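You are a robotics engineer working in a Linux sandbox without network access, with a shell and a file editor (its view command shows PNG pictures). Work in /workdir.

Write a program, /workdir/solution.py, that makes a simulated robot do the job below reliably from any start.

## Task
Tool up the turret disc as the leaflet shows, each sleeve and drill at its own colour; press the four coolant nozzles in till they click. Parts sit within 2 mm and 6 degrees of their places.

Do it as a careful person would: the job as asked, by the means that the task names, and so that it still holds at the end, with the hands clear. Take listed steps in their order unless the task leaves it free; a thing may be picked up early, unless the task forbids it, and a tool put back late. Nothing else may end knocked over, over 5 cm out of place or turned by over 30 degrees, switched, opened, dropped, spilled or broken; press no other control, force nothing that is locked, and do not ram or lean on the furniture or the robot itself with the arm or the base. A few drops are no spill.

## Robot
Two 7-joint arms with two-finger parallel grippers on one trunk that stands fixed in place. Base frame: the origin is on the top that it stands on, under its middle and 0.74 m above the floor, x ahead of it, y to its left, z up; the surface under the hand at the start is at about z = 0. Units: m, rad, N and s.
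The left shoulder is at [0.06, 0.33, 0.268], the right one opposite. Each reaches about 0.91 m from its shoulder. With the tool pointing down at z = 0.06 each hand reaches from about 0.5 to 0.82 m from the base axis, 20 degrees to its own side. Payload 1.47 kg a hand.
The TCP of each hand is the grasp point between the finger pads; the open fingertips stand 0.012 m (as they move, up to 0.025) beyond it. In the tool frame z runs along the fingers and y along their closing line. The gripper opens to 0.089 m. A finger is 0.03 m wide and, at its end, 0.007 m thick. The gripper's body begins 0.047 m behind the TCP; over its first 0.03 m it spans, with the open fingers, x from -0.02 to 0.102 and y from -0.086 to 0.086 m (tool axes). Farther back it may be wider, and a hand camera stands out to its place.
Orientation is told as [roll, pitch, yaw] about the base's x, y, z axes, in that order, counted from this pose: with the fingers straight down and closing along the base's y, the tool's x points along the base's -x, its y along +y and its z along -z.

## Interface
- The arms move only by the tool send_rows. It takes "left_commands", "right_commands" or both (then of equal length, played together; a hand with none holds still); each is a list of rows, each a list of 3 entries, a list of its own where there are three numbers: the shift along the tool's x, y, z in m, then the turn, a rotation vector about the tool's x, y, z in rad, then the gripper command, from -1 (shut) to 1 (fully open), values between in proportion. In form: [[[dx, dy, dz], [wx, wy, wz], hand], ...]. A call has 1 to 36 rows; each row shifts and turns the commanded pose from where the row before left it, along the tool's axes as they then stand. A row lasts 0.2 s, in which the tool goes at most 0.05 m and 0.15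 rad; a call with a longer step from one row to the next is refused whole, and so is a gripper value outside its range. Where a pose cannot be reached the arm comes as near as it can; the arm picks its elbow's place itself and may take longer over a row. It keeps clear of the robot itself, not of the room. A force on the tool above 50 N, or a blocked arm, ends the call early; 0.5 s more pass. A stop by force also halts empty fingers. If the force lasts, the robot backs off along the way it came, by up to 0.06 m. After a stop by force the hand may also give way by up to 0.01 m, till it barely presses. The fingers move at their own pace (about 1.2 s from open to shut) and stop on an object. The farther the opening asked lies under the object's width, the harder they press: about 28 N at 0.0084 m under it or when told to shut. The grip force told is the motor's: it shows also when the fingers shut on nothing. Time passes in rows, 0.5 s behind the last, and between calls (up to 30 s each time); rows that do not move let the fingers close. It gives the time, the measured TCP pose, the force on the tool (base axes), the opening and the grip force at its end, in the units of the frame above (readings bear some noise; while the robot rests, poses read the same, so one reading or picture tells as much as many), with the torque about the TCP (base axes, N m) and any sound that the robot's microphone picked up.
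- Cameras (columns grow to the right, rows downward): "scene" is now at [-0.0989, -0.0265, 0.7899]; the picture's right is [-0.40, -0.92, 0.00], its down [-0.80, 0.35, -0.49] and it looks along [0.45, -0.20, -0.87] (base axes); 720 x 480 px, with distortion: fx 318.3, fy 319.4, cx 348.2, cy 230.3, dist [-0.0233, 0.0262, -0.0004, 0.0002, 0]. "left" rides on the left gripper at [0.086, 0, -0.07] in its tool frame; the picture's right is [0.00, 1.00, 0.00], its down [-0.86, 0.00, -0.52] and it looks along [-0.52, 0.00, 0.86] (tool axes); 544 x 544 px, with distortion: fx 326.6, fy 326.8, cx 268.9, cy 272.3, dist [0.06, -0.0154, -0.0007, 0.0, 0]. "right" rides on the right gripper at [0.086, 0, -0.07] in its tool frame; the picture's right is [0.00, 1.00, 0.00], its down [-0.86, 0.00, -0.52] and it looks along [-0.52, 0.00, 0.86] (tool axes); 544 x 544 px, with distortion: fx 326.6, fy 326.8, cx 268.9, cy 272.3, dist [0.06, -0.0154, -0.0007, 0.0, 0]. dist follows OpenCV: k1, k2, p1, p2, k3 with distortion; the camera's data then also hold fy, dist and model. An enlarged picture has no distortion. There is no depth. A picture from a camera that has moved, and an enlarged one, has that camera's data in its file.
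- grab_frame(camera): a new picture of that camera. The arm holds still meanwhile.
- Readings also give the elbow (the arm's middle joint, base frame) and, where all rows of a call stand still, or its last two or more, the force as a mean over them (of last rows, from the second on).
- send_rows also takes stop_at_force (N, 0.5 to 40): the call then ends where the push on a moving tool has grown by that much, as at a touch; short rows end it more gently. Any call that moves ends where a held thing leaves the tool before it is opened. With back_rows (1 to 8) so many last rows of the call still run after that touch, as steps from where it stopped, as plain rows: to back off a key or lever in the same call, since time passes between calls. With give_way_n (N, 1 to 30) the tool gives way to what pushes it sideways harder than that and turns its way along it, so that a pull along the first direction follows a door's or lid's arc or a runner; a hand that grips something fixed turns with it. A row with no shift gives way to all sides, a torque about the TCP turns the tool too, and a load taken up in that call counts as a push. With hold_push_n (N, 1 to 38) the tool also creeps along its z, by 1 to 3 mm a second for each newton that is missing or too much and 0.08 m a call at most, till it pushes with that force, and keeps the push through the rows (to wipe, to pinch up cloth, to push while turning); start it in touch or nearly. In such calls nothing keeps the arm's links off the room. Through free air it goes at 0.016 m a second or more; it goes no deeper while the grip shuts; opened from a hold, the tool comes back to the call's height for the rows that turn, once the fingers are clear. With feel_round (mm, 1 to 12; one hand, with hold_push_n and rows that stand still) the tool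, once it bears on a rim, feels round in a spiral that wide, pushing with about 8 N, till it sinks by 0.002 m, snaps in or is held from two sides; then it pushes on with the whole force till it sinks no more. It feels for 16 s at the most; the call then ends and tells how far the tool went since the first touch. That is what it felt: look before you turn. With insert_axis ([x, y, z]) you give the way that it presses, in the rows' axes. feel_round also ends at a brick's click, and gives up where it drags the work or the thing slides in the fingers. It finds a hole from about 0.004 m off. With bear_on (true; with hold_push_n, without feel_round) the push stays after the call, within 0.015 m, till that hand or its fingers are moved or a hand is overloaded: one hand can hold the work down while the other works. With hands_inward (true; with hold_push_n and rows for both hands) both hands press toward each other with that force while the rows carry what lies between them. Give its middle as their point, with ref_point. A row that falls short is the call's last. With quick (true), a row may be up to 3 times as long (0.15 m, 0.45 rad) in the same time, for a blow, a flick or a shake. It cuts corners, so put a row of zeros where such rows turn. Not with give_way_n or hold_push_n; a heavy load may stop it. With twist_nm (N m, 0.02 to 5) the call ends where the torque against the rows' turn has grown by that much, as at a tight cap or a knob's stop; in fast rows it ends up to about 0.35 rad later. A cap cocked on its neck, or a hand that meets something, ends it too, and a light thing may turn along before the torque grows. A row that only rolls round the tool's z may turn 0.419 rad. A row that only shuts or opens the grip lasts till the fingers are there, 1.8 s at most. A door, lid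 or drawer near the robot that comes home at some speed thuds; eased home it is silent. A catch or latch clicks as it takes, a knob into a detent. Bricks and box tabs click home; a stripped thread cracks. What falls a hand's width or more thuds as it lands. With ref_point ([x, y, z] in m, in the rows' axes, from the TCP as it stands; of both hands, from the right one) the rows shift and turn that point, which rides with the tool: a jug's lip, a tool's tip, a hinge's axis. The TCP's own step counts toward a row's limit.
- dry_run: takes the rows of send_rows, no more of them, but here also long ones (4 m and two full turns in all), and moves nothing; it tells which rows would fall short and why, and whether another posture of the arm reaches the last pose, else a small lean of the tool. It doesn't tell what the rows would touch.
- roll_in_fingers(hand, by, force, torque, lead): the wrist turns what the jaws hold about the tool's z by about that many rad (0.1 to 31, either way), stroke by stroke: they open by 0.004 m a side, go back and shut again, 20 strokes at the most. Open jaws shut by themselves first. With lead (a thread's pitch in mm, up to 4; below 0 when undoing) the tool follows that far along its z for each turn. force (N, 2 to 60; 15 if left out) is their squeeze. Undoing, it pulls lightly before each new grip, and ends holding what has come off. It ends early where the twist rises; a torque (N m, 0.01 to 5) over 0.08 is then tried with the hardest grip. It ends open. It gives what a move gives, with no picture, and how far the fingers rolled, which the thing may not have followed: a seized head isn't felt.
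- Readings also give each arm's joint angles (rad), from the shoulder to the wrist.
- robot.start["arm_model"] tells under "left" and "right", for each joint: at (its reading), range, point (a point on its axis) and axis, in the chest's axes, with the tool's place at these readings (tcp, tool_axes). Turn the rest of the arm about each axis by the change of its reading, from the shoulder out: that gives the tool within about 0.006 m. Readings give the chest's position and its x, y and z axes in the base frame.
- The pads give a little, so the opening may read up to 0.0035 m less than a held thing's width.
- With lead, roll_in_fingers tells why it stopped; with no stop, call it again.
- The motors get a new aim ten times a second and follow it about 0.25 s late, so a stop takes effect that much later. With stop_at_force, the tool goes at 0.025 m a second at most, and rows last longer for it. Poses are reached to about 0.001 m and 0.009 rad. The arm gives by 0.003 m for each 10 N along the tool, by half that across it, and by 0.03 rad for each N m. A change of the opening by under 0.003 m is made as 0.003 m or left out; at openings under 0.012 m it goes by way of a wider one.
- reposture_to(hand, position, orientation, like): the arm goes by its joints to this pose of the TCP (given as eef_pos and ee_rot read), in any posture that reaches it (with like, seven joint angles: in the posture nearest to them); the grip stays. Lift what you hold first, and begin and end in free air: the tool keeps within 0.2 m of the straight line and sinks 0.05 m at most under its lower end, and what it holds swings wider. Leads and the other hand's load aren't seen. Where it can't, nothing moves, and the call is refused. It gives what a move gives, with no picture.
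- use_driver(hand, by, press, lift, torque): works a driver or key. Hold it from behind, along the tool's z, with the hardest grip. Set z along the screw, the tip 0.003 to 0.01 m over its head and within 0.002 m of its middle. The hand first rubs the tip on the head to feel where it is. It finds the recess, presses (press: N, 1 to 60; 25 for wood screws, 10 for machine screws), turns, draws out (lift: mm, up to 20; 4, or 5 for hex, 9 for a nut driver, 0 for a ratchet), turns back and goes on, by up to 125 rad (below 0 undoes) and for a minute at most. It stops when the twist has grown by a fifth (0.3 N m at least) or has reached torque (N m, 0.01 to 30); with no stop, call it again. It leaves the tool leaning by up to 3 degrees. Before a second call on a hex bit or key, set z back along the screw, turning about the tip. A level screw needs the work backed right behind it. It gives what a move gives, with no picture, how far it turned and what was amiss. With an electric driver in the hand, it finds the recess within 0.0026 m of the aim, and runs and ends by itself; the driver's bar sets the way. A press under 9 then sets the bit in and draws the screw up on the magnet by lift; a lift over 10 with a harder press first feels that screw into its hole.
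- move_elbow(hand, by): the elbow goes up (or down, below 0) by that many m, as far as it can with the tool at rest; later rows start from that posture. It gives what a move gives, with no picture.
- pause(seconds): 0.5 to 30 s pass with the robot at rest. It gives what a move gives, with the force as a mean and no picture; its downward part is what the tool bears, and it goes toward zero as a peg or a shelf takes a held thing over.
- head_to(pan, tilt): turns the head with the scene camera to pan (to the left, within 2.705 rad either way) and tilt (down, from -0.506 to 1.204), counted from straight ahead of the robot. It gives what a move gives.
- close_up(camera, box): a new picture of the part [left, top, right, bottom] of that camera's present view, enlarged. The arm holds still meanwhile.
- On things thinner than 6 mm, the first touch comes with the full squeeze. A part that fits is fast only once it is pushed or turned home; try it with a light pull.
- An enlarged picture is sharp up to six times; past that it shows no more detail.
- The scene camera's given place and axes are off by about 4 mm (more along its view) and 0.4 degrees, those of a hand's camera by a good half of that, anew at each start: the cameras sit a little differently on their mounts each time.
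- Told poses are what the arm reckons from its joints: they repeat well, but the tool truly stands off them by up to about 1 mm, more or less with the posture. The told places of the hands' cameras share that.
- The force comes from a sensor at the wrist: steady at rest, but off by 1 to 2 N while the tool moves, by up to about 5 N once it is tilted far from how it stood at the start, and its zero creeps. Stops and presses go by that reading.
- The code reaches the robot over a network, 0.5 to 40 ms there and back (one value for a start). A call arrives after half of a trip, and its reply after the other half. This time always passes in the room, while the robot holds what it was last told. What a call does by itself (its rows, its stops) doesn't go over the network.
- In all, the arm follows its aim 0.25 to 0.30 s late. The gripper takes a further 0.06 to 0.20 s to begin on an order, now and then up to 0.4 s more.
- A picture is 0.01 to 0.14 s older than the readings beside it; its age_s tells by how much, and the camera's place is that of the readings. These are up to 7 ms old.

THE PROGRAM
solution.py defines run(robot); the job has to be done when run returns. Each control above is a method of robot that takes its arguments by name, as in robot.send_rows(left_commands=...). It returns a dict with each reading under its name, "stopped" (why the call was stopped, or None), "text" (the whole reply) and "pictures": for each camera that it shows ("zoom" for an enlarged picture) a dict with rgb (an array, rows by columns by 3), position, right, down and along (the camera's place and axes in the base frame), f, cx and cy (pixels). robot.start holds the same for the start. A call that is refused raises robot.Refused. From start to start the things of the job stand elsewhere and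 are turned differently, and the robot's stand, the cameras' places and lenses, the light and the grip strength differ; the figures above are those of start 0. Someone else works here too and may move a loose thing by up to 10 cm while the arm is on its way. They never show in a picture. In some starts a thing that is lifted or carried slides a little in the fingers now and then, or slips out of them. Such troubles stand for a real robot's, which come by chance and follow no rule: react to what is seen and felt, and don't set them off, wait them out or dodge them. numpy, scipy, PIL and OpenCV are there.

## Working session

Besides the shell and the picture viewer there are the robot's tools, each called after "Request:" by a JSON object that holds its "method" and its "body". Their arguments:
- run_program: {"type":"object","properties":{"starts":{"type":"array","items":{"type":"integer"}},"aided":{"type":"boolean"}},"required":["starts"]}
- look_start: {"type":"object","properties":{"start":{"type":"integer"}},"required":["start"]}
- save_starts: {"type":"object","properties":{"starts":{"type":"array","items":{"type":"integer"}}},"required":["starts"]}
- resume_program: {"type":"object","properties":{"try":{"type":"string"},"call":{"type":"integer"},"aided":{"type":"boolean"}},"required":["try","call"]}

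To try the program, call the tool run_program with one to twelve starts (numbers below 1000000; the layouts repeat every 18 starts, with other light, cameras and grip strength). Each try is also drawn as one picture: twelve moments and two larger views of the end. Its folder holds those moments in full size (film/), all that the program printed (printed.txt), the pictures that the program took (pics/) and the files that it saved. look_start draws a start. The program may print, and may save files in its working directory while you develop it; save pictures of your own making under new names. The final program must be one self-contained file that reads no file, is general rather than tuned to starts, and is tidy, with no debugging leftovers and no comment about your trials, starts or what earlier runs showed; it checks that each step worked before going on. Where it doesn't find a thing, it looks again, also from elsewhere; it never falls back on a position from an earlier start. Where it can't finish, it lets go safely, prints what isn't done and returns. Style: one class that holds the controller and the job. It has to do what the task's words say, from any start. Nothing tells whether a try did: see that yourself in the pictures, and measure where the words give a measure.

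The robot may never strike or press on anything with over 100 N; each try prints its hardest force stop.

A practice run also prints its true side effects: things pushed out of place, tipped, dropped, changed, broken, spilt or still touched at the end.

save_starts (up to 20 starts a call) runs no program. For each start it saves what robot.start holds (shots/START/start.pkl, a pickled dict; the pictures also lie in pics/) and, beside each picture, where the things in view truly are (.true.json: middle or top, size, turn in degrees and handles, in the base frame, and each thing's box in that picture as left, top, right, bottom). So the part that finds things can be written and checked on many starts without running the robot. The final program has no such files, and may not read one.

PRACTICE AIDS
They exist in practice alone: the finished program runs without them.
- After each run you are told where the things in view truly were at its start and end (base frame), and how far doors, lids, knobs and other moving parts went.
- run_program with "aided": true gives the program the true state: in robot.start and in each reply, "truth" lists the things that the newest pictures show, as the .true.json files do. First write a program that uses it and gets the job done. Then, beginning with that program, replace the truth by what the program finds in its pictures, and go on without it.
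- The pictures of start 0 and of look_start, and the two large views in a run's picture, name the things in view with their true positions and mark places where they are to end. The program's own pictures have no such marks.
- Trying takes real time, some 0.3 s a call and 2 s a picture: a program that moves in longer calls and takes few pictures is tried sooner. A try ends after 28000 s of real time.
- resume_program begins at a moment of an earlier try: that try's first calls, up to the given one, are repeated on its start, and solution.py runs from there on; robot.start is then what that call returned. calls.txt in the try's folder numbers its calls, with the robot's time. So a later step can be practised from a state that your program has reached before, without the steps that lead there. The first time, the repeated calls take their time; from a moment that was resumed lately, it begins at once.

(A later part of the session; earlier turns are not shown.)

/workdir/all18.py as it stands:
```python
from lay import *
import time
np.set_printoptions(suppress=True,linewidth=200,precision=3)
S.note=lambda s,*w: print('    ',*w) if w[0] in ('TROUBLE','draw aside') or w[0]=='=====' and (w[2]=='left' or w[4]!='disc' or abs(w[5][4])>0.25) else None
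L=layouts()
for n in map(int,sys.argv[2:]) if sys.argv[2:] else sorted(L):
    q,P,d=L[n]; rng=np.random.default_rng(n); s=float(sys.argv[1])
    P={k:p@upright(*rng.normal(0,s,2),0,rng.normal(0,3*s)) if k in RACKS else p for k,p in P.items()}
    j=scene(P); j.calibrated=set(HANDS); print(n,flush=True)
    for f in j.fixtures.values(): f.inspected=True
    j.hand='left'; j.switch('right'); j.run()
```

Request:
{"method": "run_program", "body": {"starts": [54,55,56,57,58,59,60,61,62,63,64,65]}}

```text
start 54: the program ran to its end; ended at 736 s after 555 calls; force stops 0; side effects: none; picture: runs/041_start54/film.png
truly, at the start (base frame, m): black roughing holder middle [0.303, -0.418, 0.035], turned -84.0 degrees; silver finishing holder middle [0.172, -0.054, 0.035], turned 97.0 degrees; gold threading holder middle [0.295, -0.039, 0.035], turned 97.0 degrees; orange blanking stopper middle [0.425, -0.388, 0.036], turned -84.0 degrees; boring holder middle [0.236, -0.062, 0.041], turned 97.0 degrees; boring holder middle [0.359, -0.046, 0.041], turned 97.0 degrees; boring holder middle [0.24, -0.412, 0.041], turned -84.0 degrees; boring holder middle [0.363, -0.398, 0.041], turned -84.0 degrees; green reducing sleeve middle [0.204, -0.543, 0.023], turned -87.0 degrees; machine reamer middle [0.224, 0.071, 0.063], turned -73.0 degrees; red reducing sleeve middle [0.26, -0.54, 0.023], turned -87.0 degrees; spotting drill middle [0.277, 0.088, 0.049], turned -73.0 degrees; yellow reducing sleeve middle [0.316, -0.536, 0.023], turned -87.0 degrees; core drill middle [0.331, 0.104, 0.054], turned -73.0 degrees; blue reducing sleeve middle [0.148, -0.546, 0.023], turned -87.0 degrees; stub drill middle [0.384, 0.121, 0.059], turned -73.0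 degrees
truly, at the end (base frame, m): black roughing holder middle [0.242, -0.22, 0.065], turned 180.0 degrees; silver finishing holder middle [0.35, -0.332, 0.065], turned -90.0 degrees; gold threading holder middle [0.35, -0.11, 0.065], turned 90.0 degrees; orange blanking stopper middle [0.442, -0.22, 0.066], turned -90.0 degrees; boring holder middle [0.283, -0.153, 0.071], turned 135.0 degrees; boring holder middle [0.283, -0.287, 0.071], turned -134.0 degrees; boring holder middle [0.417, -0.287, 0.071], turned -45.0 degrees; boring holder middle [0.417, -0.153, 0.071], turned 46.0 degrees; green reducing sleeve middle [0.415, -0.155, 0.101], turned -15.0 degrees; machine reamer middle [0.415, -0.155, 0.137], turned -105.0 degrees; red reducing sleeve middle [0.286, -0.285, 0.101], turned -16.0 degrees; spotting drill middle [0.286, -0.285, 0.123], turned -135.0 degrees; yellow reducing sleeve middle [0.285, -0.155, 0.101], turned -14.0 degrees; core drill middle [0.285, -0.155, 0.128], turned -105.0 degrees; blue reducing sleeve middle [0.416, -0.285, 0.101], turned -16.0 degrees; stub drill middle [0.416, -0.285, 0.133], turned -105.0 degrees

start 55: the program ran to its end; ended at 822 s after 713 calls; force stops 0; side effects: none; picture: runs/041_start55/film.png
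truly, at the start (base frame, m): black roughing holder middle [0.435, -0.278, 0.035], turned -47.0 degrees; gold threading holder middle [0.248, 0.052, 0.035], turned 122.0 degrees; orange blanking stopper middle [0.515, -0.182, 0.036], turned -47.0 degrees; boring holder middle [0.203, 0.007, 0.041], turned 122.0 degrees; boring holder middle [0.308, 0.073, 0.041], turned 122.0 degrees; boring holder middle [0.381, -0.311, 0.041], turned -47.0 degrees; boring holder middle [0.472, -0.227, 0.041], turned -47.0 degrees; green reducing sleeve middle [0.646, -0.304, 0.023], turned -36.0 degrees; machine reamer middle [0.02, 0.114, 0.063], turned -47.0 degrees; red reducing sleeve middle [0.679, -0.259, 0.023], turned -36.0 degrees; spotting drill middle [0.062, 0.152, 0.049], turned -47.0 degrees; yellow reducing sleeve middle [0.712, -0.214, 0.023], turned -36.0 degrees; core drill middle [0.103, 0.19, 0.054], turned -47.0 degrees; blue reducing sleeve middle [0.613, -0.349, 0.023], turned -36.0 degrees; stub drill middle [0.144, 0.228, 0.059], turned -47.0 degrees; coolant nozzle middle [0.653, -0.379, 0.038], turned -36.0 degrees
truly, at the end (base frame, m): black roughing holder middle [0.256, -0.197, 0.065], turned -135.0 degrees; silver finishing holder middle [0.411, -0.199, 0.065], turned -45.0 degrees; gold threading holder middle [0.255, -0.043, 0.065], turned 135.0 degrees; orange blanking stopper middle [0.397, -0.055, 0.067], turned -45.0 degrees; boring holder middle [0.238, -0.12, 0.071], turned -180.0 degrees; boring holder middle [0.332, -0.215, 0.071], turned -91.0 degrees; boring holder middle [0.428, -0.12, 0.071], turned 0.0 degrees; boring holder middle [0.333, -0.025, 0.071], turned 90.0 degrees; green reducing sleeve middle [0.332, -0.028,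 0.101], turned 0.0 degrees; machine reamer middle [0.332, -0.028, 0.137], turned 30.0 degrees; red reducing sleeve middle [0.332, -0.212, 0.101], turned -30.0 degrees; yellow reducing sleeve middle [0.241, -0.12, 0.101], turned 0.0 degrees; core drill middle [0.241, -0.12, 0.128], turned -30.0 degrees; blue reducing sleeve middle [0.425, -0.12, 0.101], turned 0.0 degrees; stub drill middle [0.425, -0.12, 0.133], turned -59.0 degrees; coolant nozzle middle [0.333, -0.173, 0.088], turned 1.0 degrees

start 56: the program ran to its end; ended at 762 s after 574 calls; force stops 0; side effects: none; picture: runs/041_start56/film.png
truly, at the start (base frame, m): black roughing holder middle [0.241, -0.395, 0.035], turned -115.0 degrees; silver finishing holder middle [0.162, 0.049, 0.035], turned 83.0 degrees; gold threading holder middle [0.285, 0.033, 0.035], turned 83.0 degrees; orange blanking stopper middle [0.359, -0.434, 0.036], turned -115.0 degrees; boring holder middle [0.222, 0.025, 0.041], turned 83.0 degrees; boring holder middle [0.345, 0.011, 0.041], turned 83.0 degrees; boring holder middle [0.19, -0.356, 0.041], turned -115.0 degrees; boring holder middle [0.302, -0.41, 0.041], turned -115.0 degrees; green reducing sleeve middle [0.377, -0.597, 0.023], turned -92.0 degrees; machine reamer middle [0.388, 0.139, 0.063], turned -90.0 degrees; red reducing sleeve middle [0.433, -0.599, 0.023], turned -92.0 degrees; spotting drill middle [0.444, 0.139, 0.049], turned -90.0 degrees; yellow reducing sleeve middle [0.489, -0.6, 0.023], turned -92.0 degrees; core drill middle [0.5, 0.139, 0.054], turned -90.0 degrees; blue reducing sleeve middle [0.321, -0.596, 0.023], turned -92.0 degrees; stub drill middle [0.556, 0.139, 0.059], turned -90.0 degrees
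truly, at the end (base frame, m): black roughing holder middle [0.242, -0.22, 0.065], turned -180.0 degrees; silver finishing holder middle [0.35, -0.332, 0.065], turned -90.0 degrees; gold threading holder middle [0.35, -0.11, 0.065], turned 90.0 degrees; orange blanking stopper middle [0.442, -0.22, 0.066], turned -88.0 degrees; boring holder middle [0.283, -0.153, 0.071], turned 135.0 degrees; boring holder middle [0.283, -0.287, 0.071], turned -136.0 degrees; boring holder middle [0.417, -0.287, 0.071], turned -45.0 degrees; boring holder middle [0.417, -0.153, 0.071], turned 45.0 degrees; green reducing sleeve middle [0.415, -0.155, 0.101], turned -15.0 degrees; machine reamer middle [0.415, -0.155, 0.137], turned -105.0 degrees; red reducing sleeve middle [0.286, -0.285, 0.101], turned -45.0 degrees; spotting drill middle [0.286, -0.285, 0.123], turned -134.0 degrees; yellow reducing sleeve middle [0.286, -0.155, 0.101], turned -8.0 degrees; core drill middle [0.286, -0.155, 0.128], turned -105.0 degrees; blue reducing sleeve middle [0.415, -0.286, 0.101], turned -45.0 degrees; stub drill middle [0.415, -0.286, 0.133], turned -135.0 degrees
DROP yellow sleeve [-0.     0.     0.071]
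Trying again, as the yellow sleeve slipped out of the fingers.

start 57: the program ran to its end; ended at 778 s after 564 calls; force stops 0; side effects: none; picture: runs/041_start57/film.png
truly, at the start (base frame, m): black roughing holder middle [0.224, -0.438, 0.035], turned -79.0 degrees; silver finishing holder middle [0.301, -0.036, 0.035], turned 88.0 degrees; gold threading holder middle [0.425, -0.042, 0.035], turned 88.0 degrees; orange blanking stopper middle [0.342, -0.399, 0.036], turned -79.0 degrees; boring holder middle [0.362, -0.055, 0.041], turned 88.0 degrees; boring holder middle [0.486, -0.059, 0.041], turned 88.0 degrees; boring holder middle [0.16, -0.437, 0.041], turned -79.0 degrees; boring holder middle [0.282, -0.413, 0.041], turned -79.0 degrees; green reducing sleeve middle [0.425, -0.568, 0.023], turned -107.0 degrees; machine reamer middle [0.37, 0.164, 0.063], turned -123.0 degrees; red reducing sleeve middle [0.479, -0.585, 0.023], turned -107.0 degrees; spotting drill middle [0.417, 0.134, 0.049], turned -123.0 degrees; yellow reducing sleeve middle [0.532, -0.601, 0.023], turned -107.0 degrees; core drill middle [0.464, 0.103, 0.054], turned -123.0 degrees; blue reducing sleeve middle [0.372, -0.551, 0.023], turned -107.0 degrees; stub drill middle [0.511, 0.072, 0.059], turned -123.0 degrees
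truly, at the end (base frame, m): black roughing holder middle [0.242, -0.22, 0.065], turned -180.0 degrees; silver finishing holder middle [0.35, -0.332, 0.065], turned -90.0 degrees; gold threading holder middle [0.35, -0.11, 0.065], turned 90.0 degrees; orange blanking stopper middle [0.442, -0.22, 0.066], turned -90.0 degrees; boring holder middle [0.283, -0.153, 0.071], turned 135.0 degrees; boring holder middle [0.283, -0.287, 0.071], turned -136.0 degrees; boring holder middle [0.417, -0.287, 0.071], turned -44.0 degrees; boring holder middle [0.417, -0.153, 0.071], turned 45.0 degrees; green reducing sleeve middle [0.415, -0.155, 0.101], turned -45.0 degrees; machine reamer middle [0.415, -0.155, 0.137], turned -165.0 degrees; spotting drill middle [0.285, -0.285, 0.123], turned -164.0 degrees; core drill middle [0.285, -0.155, 0.128], turned -135.0 degrees; stub drill middle [0.415, -0.285, 0.133], turned -165.0 degrees; coolant nozzle middle [0.388, -0.183, 0.088], turned -45.0 degrees; right holder carrier middle [0.251, -0.416, 0.02], turned -79.0 degrees
DROP boring holder [ 0.003 -0.005  0.077]
Trying again, as the boring holder slipped out of the fingers.

start 58: the program ran to its end; ended at 693 s after 521 calls; force stops 0; side effects: none; picture: runs/041_start58/film.png
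truly, at the start (base frame, m): black roughing holder middle [0.243, -0.447, 0.035], turned -71.0 degrees; gold threading holder middle [0.34, 0.014, 0.035], turned 98.0 degrees; orange blanking stopper middle [0.355, -0.392, 0.036], turned -71.0 degrees; boring holder middle [0.28, -0.009, 0.041], turned 98.0 degrees; boring holder middle [0.403, 0.008, 0.041], turned 98.0 degrees; boring holder middle [0.18, -0.455, 0.041], turned -71.0 degrees; boring holder middle [0.298, -0.415, 0.041], turned -71.0 degrees; green reducing sleeve middle [0.342, -0.584, 0.023], turned -81.0 degrees; machine reamer middle [0.401, 0.112, 0.063], turned -81.0 degrees; red reducing sleeve middle [0.398, -0.576, 0.023], turned -81.0 degrees; spotting drill middle [0.456, 0.121, 0.049], turned -81.0 degrees; yellow reducing sleeve middle [0.453, -0.568, 0.023], turned -81.0 degrees; core drill middle [0.512, 0.13, 0.054], turned -81.0 degrees; blue reducing sleeve middle [0.287, -0.593, 0.023], turned -81.0 degrees; stub drill middle [0.567, 0.139, 0.059], turned -81.0 degrees; coolant nozzle middle [0.294, -0.642, 0.038], turned -81.0 degrees
truly, at the end (base frame, m): black roughing holder middle [0.242, -0.22, 0.065], turned 180.0 degrees; silver finishing holder middle [0.35, -0.332, 0.065], turned -90.0 degrees; gold threading holder middle [0.35, -0.11, 0.065], turned 90.0 degrees; orange blanking stopper middle [0.442, -0.22, 0.066], turned -90.0 degrees; boring holder middle [0.283, -0.153, 0.071], turned 135.0 degrees; boring holder middle [0.283, -0.287, 0.071], turned -135.0 degrees; boring holder middle [0.417, -0.287, 0.071], turned -45.0 degrees; boring holder middle [0.417, -0.153, 0.071], turned 44.0 degrees; green reducing sleeve middle [0.415, -0.155, 0.101],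 turned -15.0 degrees; machine reamer middle [0.415, -0.155, 0.137], turned -106.0 degrees; red reducing sleeve middle [0.286, -0.285, 0.101], turned -45.0 degrees; spotting drill middle [0.286, -0.285, 0.123], turned -105.0 degrees; yellow reducing sleeve middle [0.286, -0.155, 0.101], turned -15.0 degrees; core drill middle [0.286, -0.155, 0.128], turned -75.0 degrees; blue reducing sleeve middle [0.416, -0.285, 0.101], turned -15.0 degrees; stub drill middle [0.416, -0.286, 0.133], turned -105.0 degrees

start 59: the program ran to its end; ended at 695 s after 529 calls; force stops 0; side effects: none; picture: runs/041_start59/film.png
truly, at the start (base frame, m): black roughing holder middle [0.264, -0.448, 0.035], turned -101.0 degrees; silver finishing holder middle [0.241, 0.001, 0.035], turned 77.0 degrees; gold threading holder middle [0.361, -0.029, 0.035], turned 77.0 degrees; orange blanking stopper middle [0.388, -0.456, 0.036], turned -101.0 degrees; boring holder middle [0.297, -0.029, 0.041], turned 77.0 degrees; boring holder middle [0.418, -0.058, 0.041], turned 77.0 degrees; boring holder middle [0.205, -0.424, 0.041], turned -101.0 degrees; boring holder middle [0.327, -0.447, 0.041], turned -101.0 degrees; green reducing sleeve middle [0.41, -0.582, 0.023], turned -102.0 degrees; machine reamer middle [0.165, 0.112, 0.063], turned -77.0 degrees; red reducing sleeve middle [0.464, -0.594, 0.023], turned -102.0 degrees; yellow reducing sleeve middle [0.519, -0.606, 0.023], turned -102.0 degrees; core drill middle [0.274, 0.137, 0.054], turned -77.0 degrees; blue reducing sleeve middle [0.355, -0.57, 0.023], turned -102.0 degrees; stub drill middle [0.328, 0.15, 0.059], turned -77.0 degrees; coolant nozzle middle [0.344, -0.619, 0.038], turned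 -102.0 degrees
truly, at the end (base frame, m): black roughing holder middle [0.242, -0.22, 0.065], turned -180.0 degrees; silver finishing holder middle [0.35, -0.332, 0.065], turned -90.0 degrees; gold threading holder middle [0.35, -0.11, 0.065], turned 90.0 degrees; orange blanking stopper middle [0.442, -0.22, 0.066], turned -90.0 degrees; boring holder middle [0.283, -0.153, 0.071], turned 135.0 degrees; boring holder middle [0.283, -0.287, 0.071], turned -135.0 degrees; boring holder middle [0.417, -0.287, 0.071], turned -44.0 degrees; boring holder middle [0.417, -0.153, 0.071], turned 45.0 degrees; green reducing sleeve middle [0.415, -0.155, 0.101], turned -45.0 degrees; machine reamer middle [0.415, -0.155, 0.137], turned -135.0 degrees; red reducing sleeve middle [0.285, -0.285, 0.101], turned -46.0 degrees; spotting drill middle [0.285, -0.285, 0.123], turned -133.0 degrees; yellow reducing sleeve middle [0.285, -0.155, 0.101], turned -46.0 degrees; core drill middle [0.286, -0.155, 0.128], turned -106.0 degrees; stub drill middle [0.415, -0.286, 0.133], turned -135.0 degrees; coolant nozzle middle [0.313, -0.258, 0.088], turned -39.0 degrees

start 60: the program ran to its end; ended at 681 s after 531 calls; force stops 0; side effects: none; picture: runs/041_start60/film.png
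truly, at the start (base frame, m): black roughing holder middle [0.304, -0.407, 0.035], turned -111.0 degrees; gold threading holder middle [0.353, 0.001, 0.035], turned 101.0 degrees; boring holder middle [0.295, -0.025, 0.041], turned 101.0 degrees; boring holder middle [0.417, -0.002, 0.041], turned 101.0 degrees; boring holder middle [0.25, -0.373, 0.041], turned -111.0 degrees; boring holder middle [0.366, -0.417, 0.041], turned -111.0 degrees; green reducing sleeve middle [0.25, -0.585, 0.023], turned -119.0 degrees; red reducing sleeve middle [0.299, -0.612, 0.023], turned -119.0 degrees; spotting drill middle [0.361, 0.122, 0.049], turned -93.0 degrees; yellow reducing sleeve middle [0.348, -0.64, 0.023], turned -119.0 degrees; core drill middle [0.417, 0.119, 0.054], turned -93.0 degrees; blue reducing sleeve middle [0.201, -0.558, 0.023], turned -119.0 degrees; stub drill middle [0.473, 0.115, 0.059], turned -93.0 degrees; coolant nozzle middle [0.177, -0.601, 0.038], turned -119.0 degrees; coolant nozzle middle [0.226, -0.629, 0.038], turned -119.0 degrees; coolant nozzle middle [0.275, -0.656, 0.038], turned -119.0 degrees
truly, at the end (base frame, m): black roughing holder middle [0.242, -0.22, 0.065], turned -180.0 degrees; silver finishing holder middle [0.35, -0.332, 0.065], turned -90.0 degrees; gold threading holder middle [0.35, -0.11, 0.065], turned 90.0 degrees; orange blanking stopper middle [0.442, -0.22, 0.066], turned -90.0 degrees; boring holder middle [0.283, -0.153, 0.071], turned 135.0 degrees; boring holder middle [0.283, -0.287, 0.071], turned -136.0 degrees; boring holder middle [0.417, -0.287, 0.071], turned -45.0 degrees; boring holder middle [0.417, -0.153, 0.071], turned 46.0 degrees; green reducing sleeve middle [0.415, -0.155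, 0.101], turned -45.0 degrees; machine reamer middle [0.415, -0.155, 0.137], turned -135.0 degrees; red reducing sleeve middle [0.285, -0.285, 0.101], turned -15.0 degrees; spotting drill middle [0.285, -0.285, 0.123], turned -135.0 degrees; yellow reducing sleeve middle [0.286, -0.155, 0.101], turned -45.0 degrees; core drill middle [0.286, -0.154, 0.128], turned -105.0 degrees; stub drill middle [0.416, -0.285, 0.133], turned -135.0 degrees; coolant nozzle middle [0.313, -0.257, 0.088], turned -45.0 degrees

start 61: the program ran to its end; ended at 703 s after 537 calls; force stops 0; side effects: none; picture: runs/041_start61/film.png
truly, at the start (base frame, m): black roughing holder middle [0.335, -0.445, 0.035], turned -103.0 degrees; silver finishing holder middle [0.197, -0.066, 0.035], turned 109.0 degrees; gold threading holder middle [0.315, -0.027, 0.035], turned 109.0 degrees; orange blanking stopper middle [0.459, -0.456, 0.036], turned -103.0 degrees; boring holder middle [0.261, -0.062, 0.041], turned 109.0 degrees; boring holder middle [0.379, -0.021, 0.041], turned 109.0 degrees; boring holder middle [0.277, -0.419, 0.041], turned -103.0 degrees; boring holder middle [0.398, -0.446, 0.041], turned -103.0 degrees; green reducing sleeve middle [0.398, -0.601, 0.023], turned -66.0 degrees; machine reamer middle [0.177, 0.089, 0.063], turned -74.0 degrees; red reducing sleeve middle [0.449, -0.578, 0.023], turned -66.0 degrees; spotting drill middle [0.23, 0.104, 0.049], turned -74.0 degrees; yellow reducing sleeve middle [0.5, -0.555, 0.023], turned -66.0 degrees; core drill middle [0.284, 0.12, 0.054], turned -74.0 degrees; blue reducing sleeve middle [0.347, -0.624, 0.023], turned -66.0 degrees; stub drill middle [0.338, 0.135, 0.059],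 turned -74.0 degrees
truly, at the end (base frame, m): black roughing holder middle [0.242, -0.22, 0.065], turned -180.0 degrees; silver finishing holder middle [0.35, -0.332, 0.065], turned -90.0 degrees; gold threading holder middle [0.35, -0.11, 0.065], turned 90.0 degrees; orange blanking stopper middle [0.442, -0.22, 0.067], turned -90.0 degrees; boring holder middle [0.283, -0.153, 0.071], turned 135.0 degrees; boring holder middle [0.283, -0.287, 0.071], turned -136.0 degrees; boring holder middle [0.417, -0.287, 0.071], turned -47.0 degrees; boring holder middle [0.417, -0.153, 0.071], turned 45.0 degrees; green reducing sleeve middle [0.416, -0.155, 0.101], turned -15.0 degrees; machine reamer middle [0.416, -0.155, 0.137], turned -135.0 degrees; red reducing sleeve middle [0.285, -0.285, 0.101], turned -14.0 degrees; spotting drill middle [0.285, -0.285, 0.123], turned -136.0 degrees; yellow reducing sleeve middle [0.285, -0.155, 0.101], turned -15.0 degrees; core drill middle [0.285, -0.155, 0.128], turned -105.0 degrees; stub drill middle [0.416, -0.285, 0.133], turned -135.0 degrees; coolant nozzle middle [0.313, -0.257, 0.088], turned -13.0 degrees

start 62: the program ran to its end; ended at 791 s after 583 calls; force stops 0; side effects: none; picture: runs/041_start62/film.png
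truly, at the start (base frame, m): black roughing holder middle [0.326, -0.426, 0.035], turned -95.0 degrees; silver finishing holder middle [0.259, -0.025, 0.035], turned 85.0 degrees; gold threading holder middle [0.382, -0.038, 0.035], turned 85.0 degrees; orange blanking stopper middle [0.451, -0.422, 0.036], turned -95.0 degrees; boring holder middle [0.319, -0.048, 0.041], turned 85.0 degrees; boring holder middle [0.443, -0.058, 0.041], turned 85.0 degrees; boring holder middle [0.265, -0.407, 0.041], turned -95.0 degrees; boring holder middle [0.389, -0.419, 0.041], turned -95.0 degrees; green reducing sleeve middle [0.434, -0.578, 0.023], turned -124.0 degrees; red reducing sleeve middle [0.481, -0.609, 0.023], turned -124.0 degrees; spotting drill middle [0.328, 0.109, 0.049], turned -92.0 degrees; yellow reducing sleeve middle [0.528, -0.641, 0.023], turned -124.0 degrees; core drill middle [0.384, 0.107, 0.054], turned -92.0 degrees; blue reducing sleeve middle [0.388, -0.547, 0.023], turned -124.0 degrees; stub drill middle [0.44, 0.105, 0.059], turned -92.0 degrees; coolant nozzle middle [0.36, -0.589, 0.038], turned -124.0 degrees
truly, at the end (base frame, m): black roughing holder middle [0.242, -0.22, 0.065], turned -180.0 degrees; silver finishing holder middle [0.35, -0.332, 0.065], turned -90.0 degrees; gold threading holder middle [0.35, -0.11, 0.065], turned 90.0 degrees; orange blanking stopper middle [0.442, -0.22, 0.066], turned -90.0 degrees; boring holder middle [0.283, -0.153, 0.071], turned 135.0 degrees; boring holder middle [0.283, -0.287, 0.071], turned -134.0 degrees; boring holder middle [0.417, -0.287, 0.071], turned -45.0 degrees; boring holder middle [0.417, -0.153, 0.071], turned 45.0 degrees; green reducing sleeve middle [0.415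, -0.155, 0.101], turned -76.0 degrees; machine reamer middle [0.415, -0.155, 0.137], turned -86.0 degrees; spotting drill middle [0.285, -0.285, 0.123], turned -134.0 degrees; core drill middle [0.285, -0.155, 0.128], turned -98.0 degrees; blue reducing sleeve middle [0.416, -0.285, 0.101], turned -73.0 degrees; stub drill middle [0.416, -0.285, 0.133], turned -135.0 degrees; coolant nozzle middle [0.388, -0.258, 0.088], turned -75.0 degrees; coolant nozzle middle [0.387, -0.183, 0.088], turned -73.0 degrees
DROP gold holder [-0.    -0.     0.063]
Trying again, as the gold holder slipped out of the fingers.
DROP green drill [ 0.001 -0.001  0.179]
Trying again, as the green drill slipped out of the fingers.

start 63: the program ran to its end; ended at 890 s after 617 calls; force stops 0; side effects: none; picture: runs/041_start63/film.png
truly, at the start (base frame, m): black roughing holder middle [0.223, -0.46, 0.035], turned -97.0 degrees; gold threading holder middle [0.348, 0.02, 0.035], turned 96.0 degrees; orange blanking stopper middle [0.348, -0.459, 0.036], turned -97.0 degrees; boring holder middle [0.288, -0.002, 0.041], turned 96.0 degrees; boring holder middle [0.411, 0.012, 0.041], turned 96.0 degrees; boring holder middle [0.164, -0.439, 0.041], turned -97.0 degrees; boring holder middle [0.287, -0.454, 0.041], turned -97.0 degrees; green reducing sleeve middle [0.307, -0.593, 0.023], turned -82.0 degrees; machine reamer middle [0.368, 0.124, 0.063], turned -69.0 degrees; red reducing sleeve middle [0.362, -0.586, 0.023], turned -82.0 degrees; spotting drill middle [0.421, 0.145, 0.049], turned -69.0 degrees; yellow reducing sleeve middle [0.418, -0.578, 0.023], turned -82.0 degrees; core drill middle [0.473, 0.165, 0.054], turned -69.0 degrees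; blue reducing sleeve middle [0.251, -0.601, 0.023], turned -82.0 degrees; stub drill middle [0.525, 0.186, 0.059], turned -69.0 degrees; coolant nozzle middle [0.258, -0.65, 0.038], turned -82.0 degrees
truly, at the end (base frame, m): black roughing holder middle [0.242, -0.22, 0.065], turned -180.0 degrees; silver finishing holder middle [0.35, -0.332, 0.065], turned -90.0 degrees; gold threading holder middle [0.35, -0.11, 0.065], turned 90.0 degrees; orange blanking stopper middle [0.442, -0.22, 0.067], turned -90.0 degrees; boring holder middle [0.283, -0.153, 0.071], turned 134.0 degrees; boring holder middle [0.283, -0.287, 0.071], turned -135.0 degrees; boring holder middle [0.417, -0.287, 0.071], turned -44.0 degrees; boring holder middle [0.417, -0.153, 0.071], turned 45.0 degrees; green reducing sleeve middle [0.415, -0.156, 0.101], turned -15.0 degrees; machine reamer middle [0.415, -0.156, 0.137], turned -108.0 degrees; red reducing sleeve middle [0.285, -0.285, 0.101], turned -45.0 degrees; spotting drill middle [0.285, -0.285, 0.123], turned -105.0 degrees; yellow reducing sleeve middle [0.286, -0.155, 0.101], turned -1.0 degrees; core drill middle [0.286, -0.155, 0.128], turned -75.0 degrees; stub drill middle [0.415, -0.286, 0.133], turned -105.0 degrees; coolant nozzle middle [0.313, -0.258, 0.088], turned -11.0 degrees
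DROP black holder [-0.001 -0.003  0.067]
Trying again, as the black holder slipped out of the fingers.
DROP boring holder [ 0.002 -0.004  0.072]
Trying again, as the boring holder slipped out of the fingers.
DROP yellow sleeve [ 0.001 -0.     0.071]
Trying again, as the yellow sleeve slipped out of the fingers.

start 64: the program ran to its end; ended at 723 s after 542 calls; force stops 0; side effects: none; picture: runs/041_start64/film.png
truly, at the start (base frame, m): black roughing holder middle [0.321, -0.432, 0.035], turned -76.0 degrees; silver finishing holder middle [0.28, -0.031, 0.035], turned 88.0 degrees; gold threading holder middle [0.404, -0.037, 0.035], turned 88.0 degrees; orange blanking stopper middle [0.437, -0.386, 0.036], turned -76.0 degrees; boring holder middle [0.341, -0.05, 0.041], turned 88.0 degrees; boring holder middle [0.465, -0.054, 0.041], turned 88.0 degrees; boring holder middle [0.257, -0.435, 0.041], turned -76.0 degrees; boring holder middle [0.377, -0.405, 0.041], turned -76.0 degrees; green reducing sleeve middle [0.308, -0.594, 0.023], turned -109.0 degrees; machine reamer middle [0.375, 0.078, 0.063], turned -89.0 degrees; red reducing sleeve middle [0.361, -0.613, 0.023], turned -109.0 degrees; spotting drill middle [0.431, 0.08, 0.049], turned -89.0 degrees; yellow reducing sleeve middle [0.414, -0.631, 0.023], turned -109.0 degrees; core drill middle [0.487, 0.081, 0.054], turned -89.0 degrees; blue reducing sleeve middle [0.256, -0.576, 0.023], turned -109.0 degrees; stub drill middle [0.543, 0.082, 0.059], turned -89.0 degrees
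truly, at the end (base frame, m): black roughing holder middle [0.242, -0.22, 0.065], turned 180.0 degrees; silver finishing holder middle [0.35, -0.332, 0.065], turned -90.0 degrees; gold threading holder middle [0.35, -0.11, 0.065], turned 90.0 degrees; orange blanking stopper middle [0.442, -0.22, 0.066], turned -90.0 degrees; boring holder middle [0.283, -0.153, 0.071], turned 134.0 degrees; boring holder middle [0.283, -0.287, 0.071], turned -134.0 degrees; boring holder middle [0.417, -0.287, 0.071], turned -45.0 degrees; boring holder middle [0.417, -0.153, 0.071], turned 46.0 degrees; green reducing sleeve middle [0.416, -0.155, 0.101], turned -45.0 degrees; machine reamer middle [0.415, -0.155, 0.137], turned -105.0 degrees; red reducing sleeve middle [0.286, -0.285, 0.101], turned -45.0 degrees; spotting drill middle [0.286, -0.285, 0.123], turned -135.0 degrees; yellow reducing sleeve middle [0.286, -0.155, 0.101], turned -45.0 degrees; core drill middle [0.286, -0.155, 0.128], turned -105.0 degrees; blue reducing sleeve middle [0.416, -0.286, 0.101], turned -45.0 degrees; stub drill middle [0.416, -0.286, 0.133], turned -135.0 degrees

start 65: the program ran to its end; ended at 730 s after 542 calls; force stops 0; side effects: none; picture: runs/041_start65/film.png
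truly, at the start (base frame, m): black roughing holder middle [0.255, -0.455, 0.035], turned -99.0 degrees; gold threading holder middle [0.284, -0.003, 0.035], turned 89.0 degrees; orange blanking stopper middle [0.38, -0.459, 0.036], turned -99.0 degrees; boring holder middle [0.221, -0.018, 0.041], turned 89.0 degrees; boring holder middle [0.345, -0.019, 0.041], turned 89.0 degrees; boring holder middle [0.196, -0.432, 0.041], turned -99.0 degrees; boring holder middle [0.318, -0.452, 0.041], turned -99.0 degrees; green reducing sleeve middle [0.299, -0.607, 0.023], turned -79.0 degrees; red reducing sleeve middle [0.354, -0.597, 0.023], turned -79.0 degrees; spotting drill middle [0.357, 0.147, 0.049], turned -55.0 degrees; yellow reducing sleeve middle [0.409, -0.586, 0.023], turned -79.0 degrees; core drill middle [0.403, 0.179, 0.054], turned -55.0 degrees; blue reducing sleeve middle [0.244, -0.617, 0.023], turned -79.0 degrees; stub drill middle [0.449, 0.211, 0.059], turned -55.0 degrees; coolant nozzle middle [0.253, -0.666, 0.038], turned -79.0 degrees; coolant nozzle middle [0.308, -0.656, 0.038], turned -79.0 degrees
truly, at the end (base frame, m): black roughing holder middle [0.242, -0.22, 0.065], turned -180.0 degrees; silver finishing holder middle [0.35, -0.332, 0.065], turned -90.0 degrees; gold threading holder middle [0.35, -0.11, 0.065], turned 90.0 degrees; orange blanking stopper middle [0.442, -0.22, 0.067], turned -90.0 degrees; boring holder middle [0.283, -0.153, 0.071], turned 135.0 degrees; boring holder middle [0.283, -0.287, 0.071], turned -134.0 degrees; boring holder middle [0.417, -0.287, 0.071], turned -45.0 degrees; boring holder middle [0.417, -0.153, 0.071], turned 45.0 degrees; green reducing sleeve middle [0.415, -0.155,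 0.101], turned -15.0 degrees; machine reamer middle [0.415, -0.155, 0.137], turned -75.0 degrees; red reducing sleeve middle [0.285, -0.284, 0.101], turned -15.0 degrees; spotting drill middle [0.285, -0.284, 0.123], turned -104.0 degrees; yellow reducing sleeve middle [0.285, -0.155, 0.101], turned -15.0 degrees; core drill middle [0.285, -0.155, 0.128], turned -75.0 degrees; blue reducing sleeve middle [0.415, -0.285, 0.101], turned -14.0 degrees; stub drill middle [0.414, -0.284, 0.133], turned -105.0 degrees
```

```bash
cd /workdir && ls && cat build && W=700 python3 story.py 041 | head -150
```

```text
RESUME
__pycache__
all18.py
base.py
build
cal0.npy
cut.py
d_look.py
dev.py
ed.py
finder.py
finder_b.py
geo.py
job.py
job_v1.py
job_v10.py
job_v11.py
job_v12.py
job_v13.py
job_v2.py
job_v3.py
job_v4.py
job_v5.py
job_v6.py
job_v7.py
job_v8.py
job_v9.py
lay.py
lg
m2.py
m3.py
m_disc.py
m_disc2.py
m_disc3.py
m_grip.py
m_noz.py
m_parts.py
m_rings.py
m_sl.py
mont.py
pics
runs
shots
show.py
smoke.py
solution.py
st_held.py
st_push.py
st_sits.py
start0
story.py
strip.py
t_agree.py
t_band.py
t_find.py
t_held.py
t_leaf.py
t_lost.py
t_miss.py
t_noz.py
t_opt.py
t_plan.py
t_seat.py
t_survey.py
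t_z.py
tail_m.py
tail_x.py
tail_y.py
v
#!/bin/bash
cd /workdir
if [ "$1" = final ]; then python3 strip.py > solution.py; else cat job.py dev.py $1 > solution.py; fi
python3 -m py_compile solution.py
## runs/041_start54
## runs/041_start55
## runs/041_start56
  >yellow sleeve@c413 >R0 DROP >R0 ok
## runs/041_start57
  >boring holder@c338 >R0 DROP found(v69,up1.0) >R0 ok
## runs/041_start58
## runs/041_start59
## runs/041_start60
## runs/041_start61
## runs/041_start62
  >gold holder@c238 >R0 DROP found(v49,up1.0) >R0 ok
  >green drill@c526 >R0 DROP >R0 ok
## runs/041_start63
  >black holder@c265 >R0 DROP found(v52,up1.0) >R0 ok
  >boring holder@c352 >R0 DROP found(v72,up1.0) >R0 ok
  >yellow sleeve@c453 >R0 DROP >R0 ok
## runs/041_start64
## runs/041_start65
```

```bash
cd /workdir && python3 st_push.py 041 | tail -40
```

```text
nozzle 48 abs -0.4 0.2 1.0 rel -0.36 0.24 1.04 sight -0.1 0.7 2.2
yellow drill 2 abs -0.3 -0.2 -0.1 rel -0.26 -0.16 -0.06 sight 1.5 1.55 1.6
stopper 1 abs 0.9 0.9 0.9 rel 0.94 0.94 0.94 sight -0.1 -0.1 -0.1
boring holder 4 abs 0.1 0.35 0.8 rel 0.14 0.39 0.84 sight -0.2 0.09999999999999999 0.9
sleeve 5 abs -0.1 0.0 0.6 rel -0.06 0.04 0.64 sight -0.2 0.1 0.6
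green drill 9 abs -0.5 -0.1 0.3 rel -0.46 -0.06 0.34 sight 0.3 1.8 1.9
red drill 1 abs -0.2 -0.2 -0.2 rel -0.16 -0.16 -0.16 sight 1.1 1.1 1.1
holder 2 abs -1.9 -1.85 -1.8 rel -1.86 -1.81 -1.76 sight -1.8 -1.4 -1.0
```

```bash
cd /workdir && ls runs/041_start55; wc -l runs/041_start55/printed.txt; grep -v -E "^\s*$" runs/041_start55/printed.txt | cut -c1-160 | head -150
```

```text
calls.txt
film
film.png
fits
log.txt
pics
printed.txt
replies.txt
solution.py
states
0 runs/041_start55/printed.txt
```

```bash
cd /workdir && ./build final && wc -l solution.py && awk 'length>120' solution.py | head; grep -n note solution.py; grep -n -E "print\(|open\(|import " solution.py; python3 all18.py 0.002 1 | tail -5
```

```text
1830 solution.py
7:import contextlib
8:import heapq
9:import itertools
10:from types import SimpleNamespace as Record
12:import cv2
13:import numpy as np
14:from numpy.linalg import inv as inverse
15:from scipy.optimize import least_squares, linear_sum_assignment
16:from scipy.spatial import ConvexHull
17:from scipy.spatial.transform import Rotation
1778:                print(f"Trying again, as {trouble}.")
1820:            print(f"Stopped, as {trouble}. Not done: {', '.join(name for step in self.todo for name, _ in step)}.")
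1826:            print(f"The hand could not be taken aside, as {trouble}.")
1
     draw aside boring holder orange carrier -0.0020721841380013095 [ 0.008 -0.006] 0.007836371458740443
```

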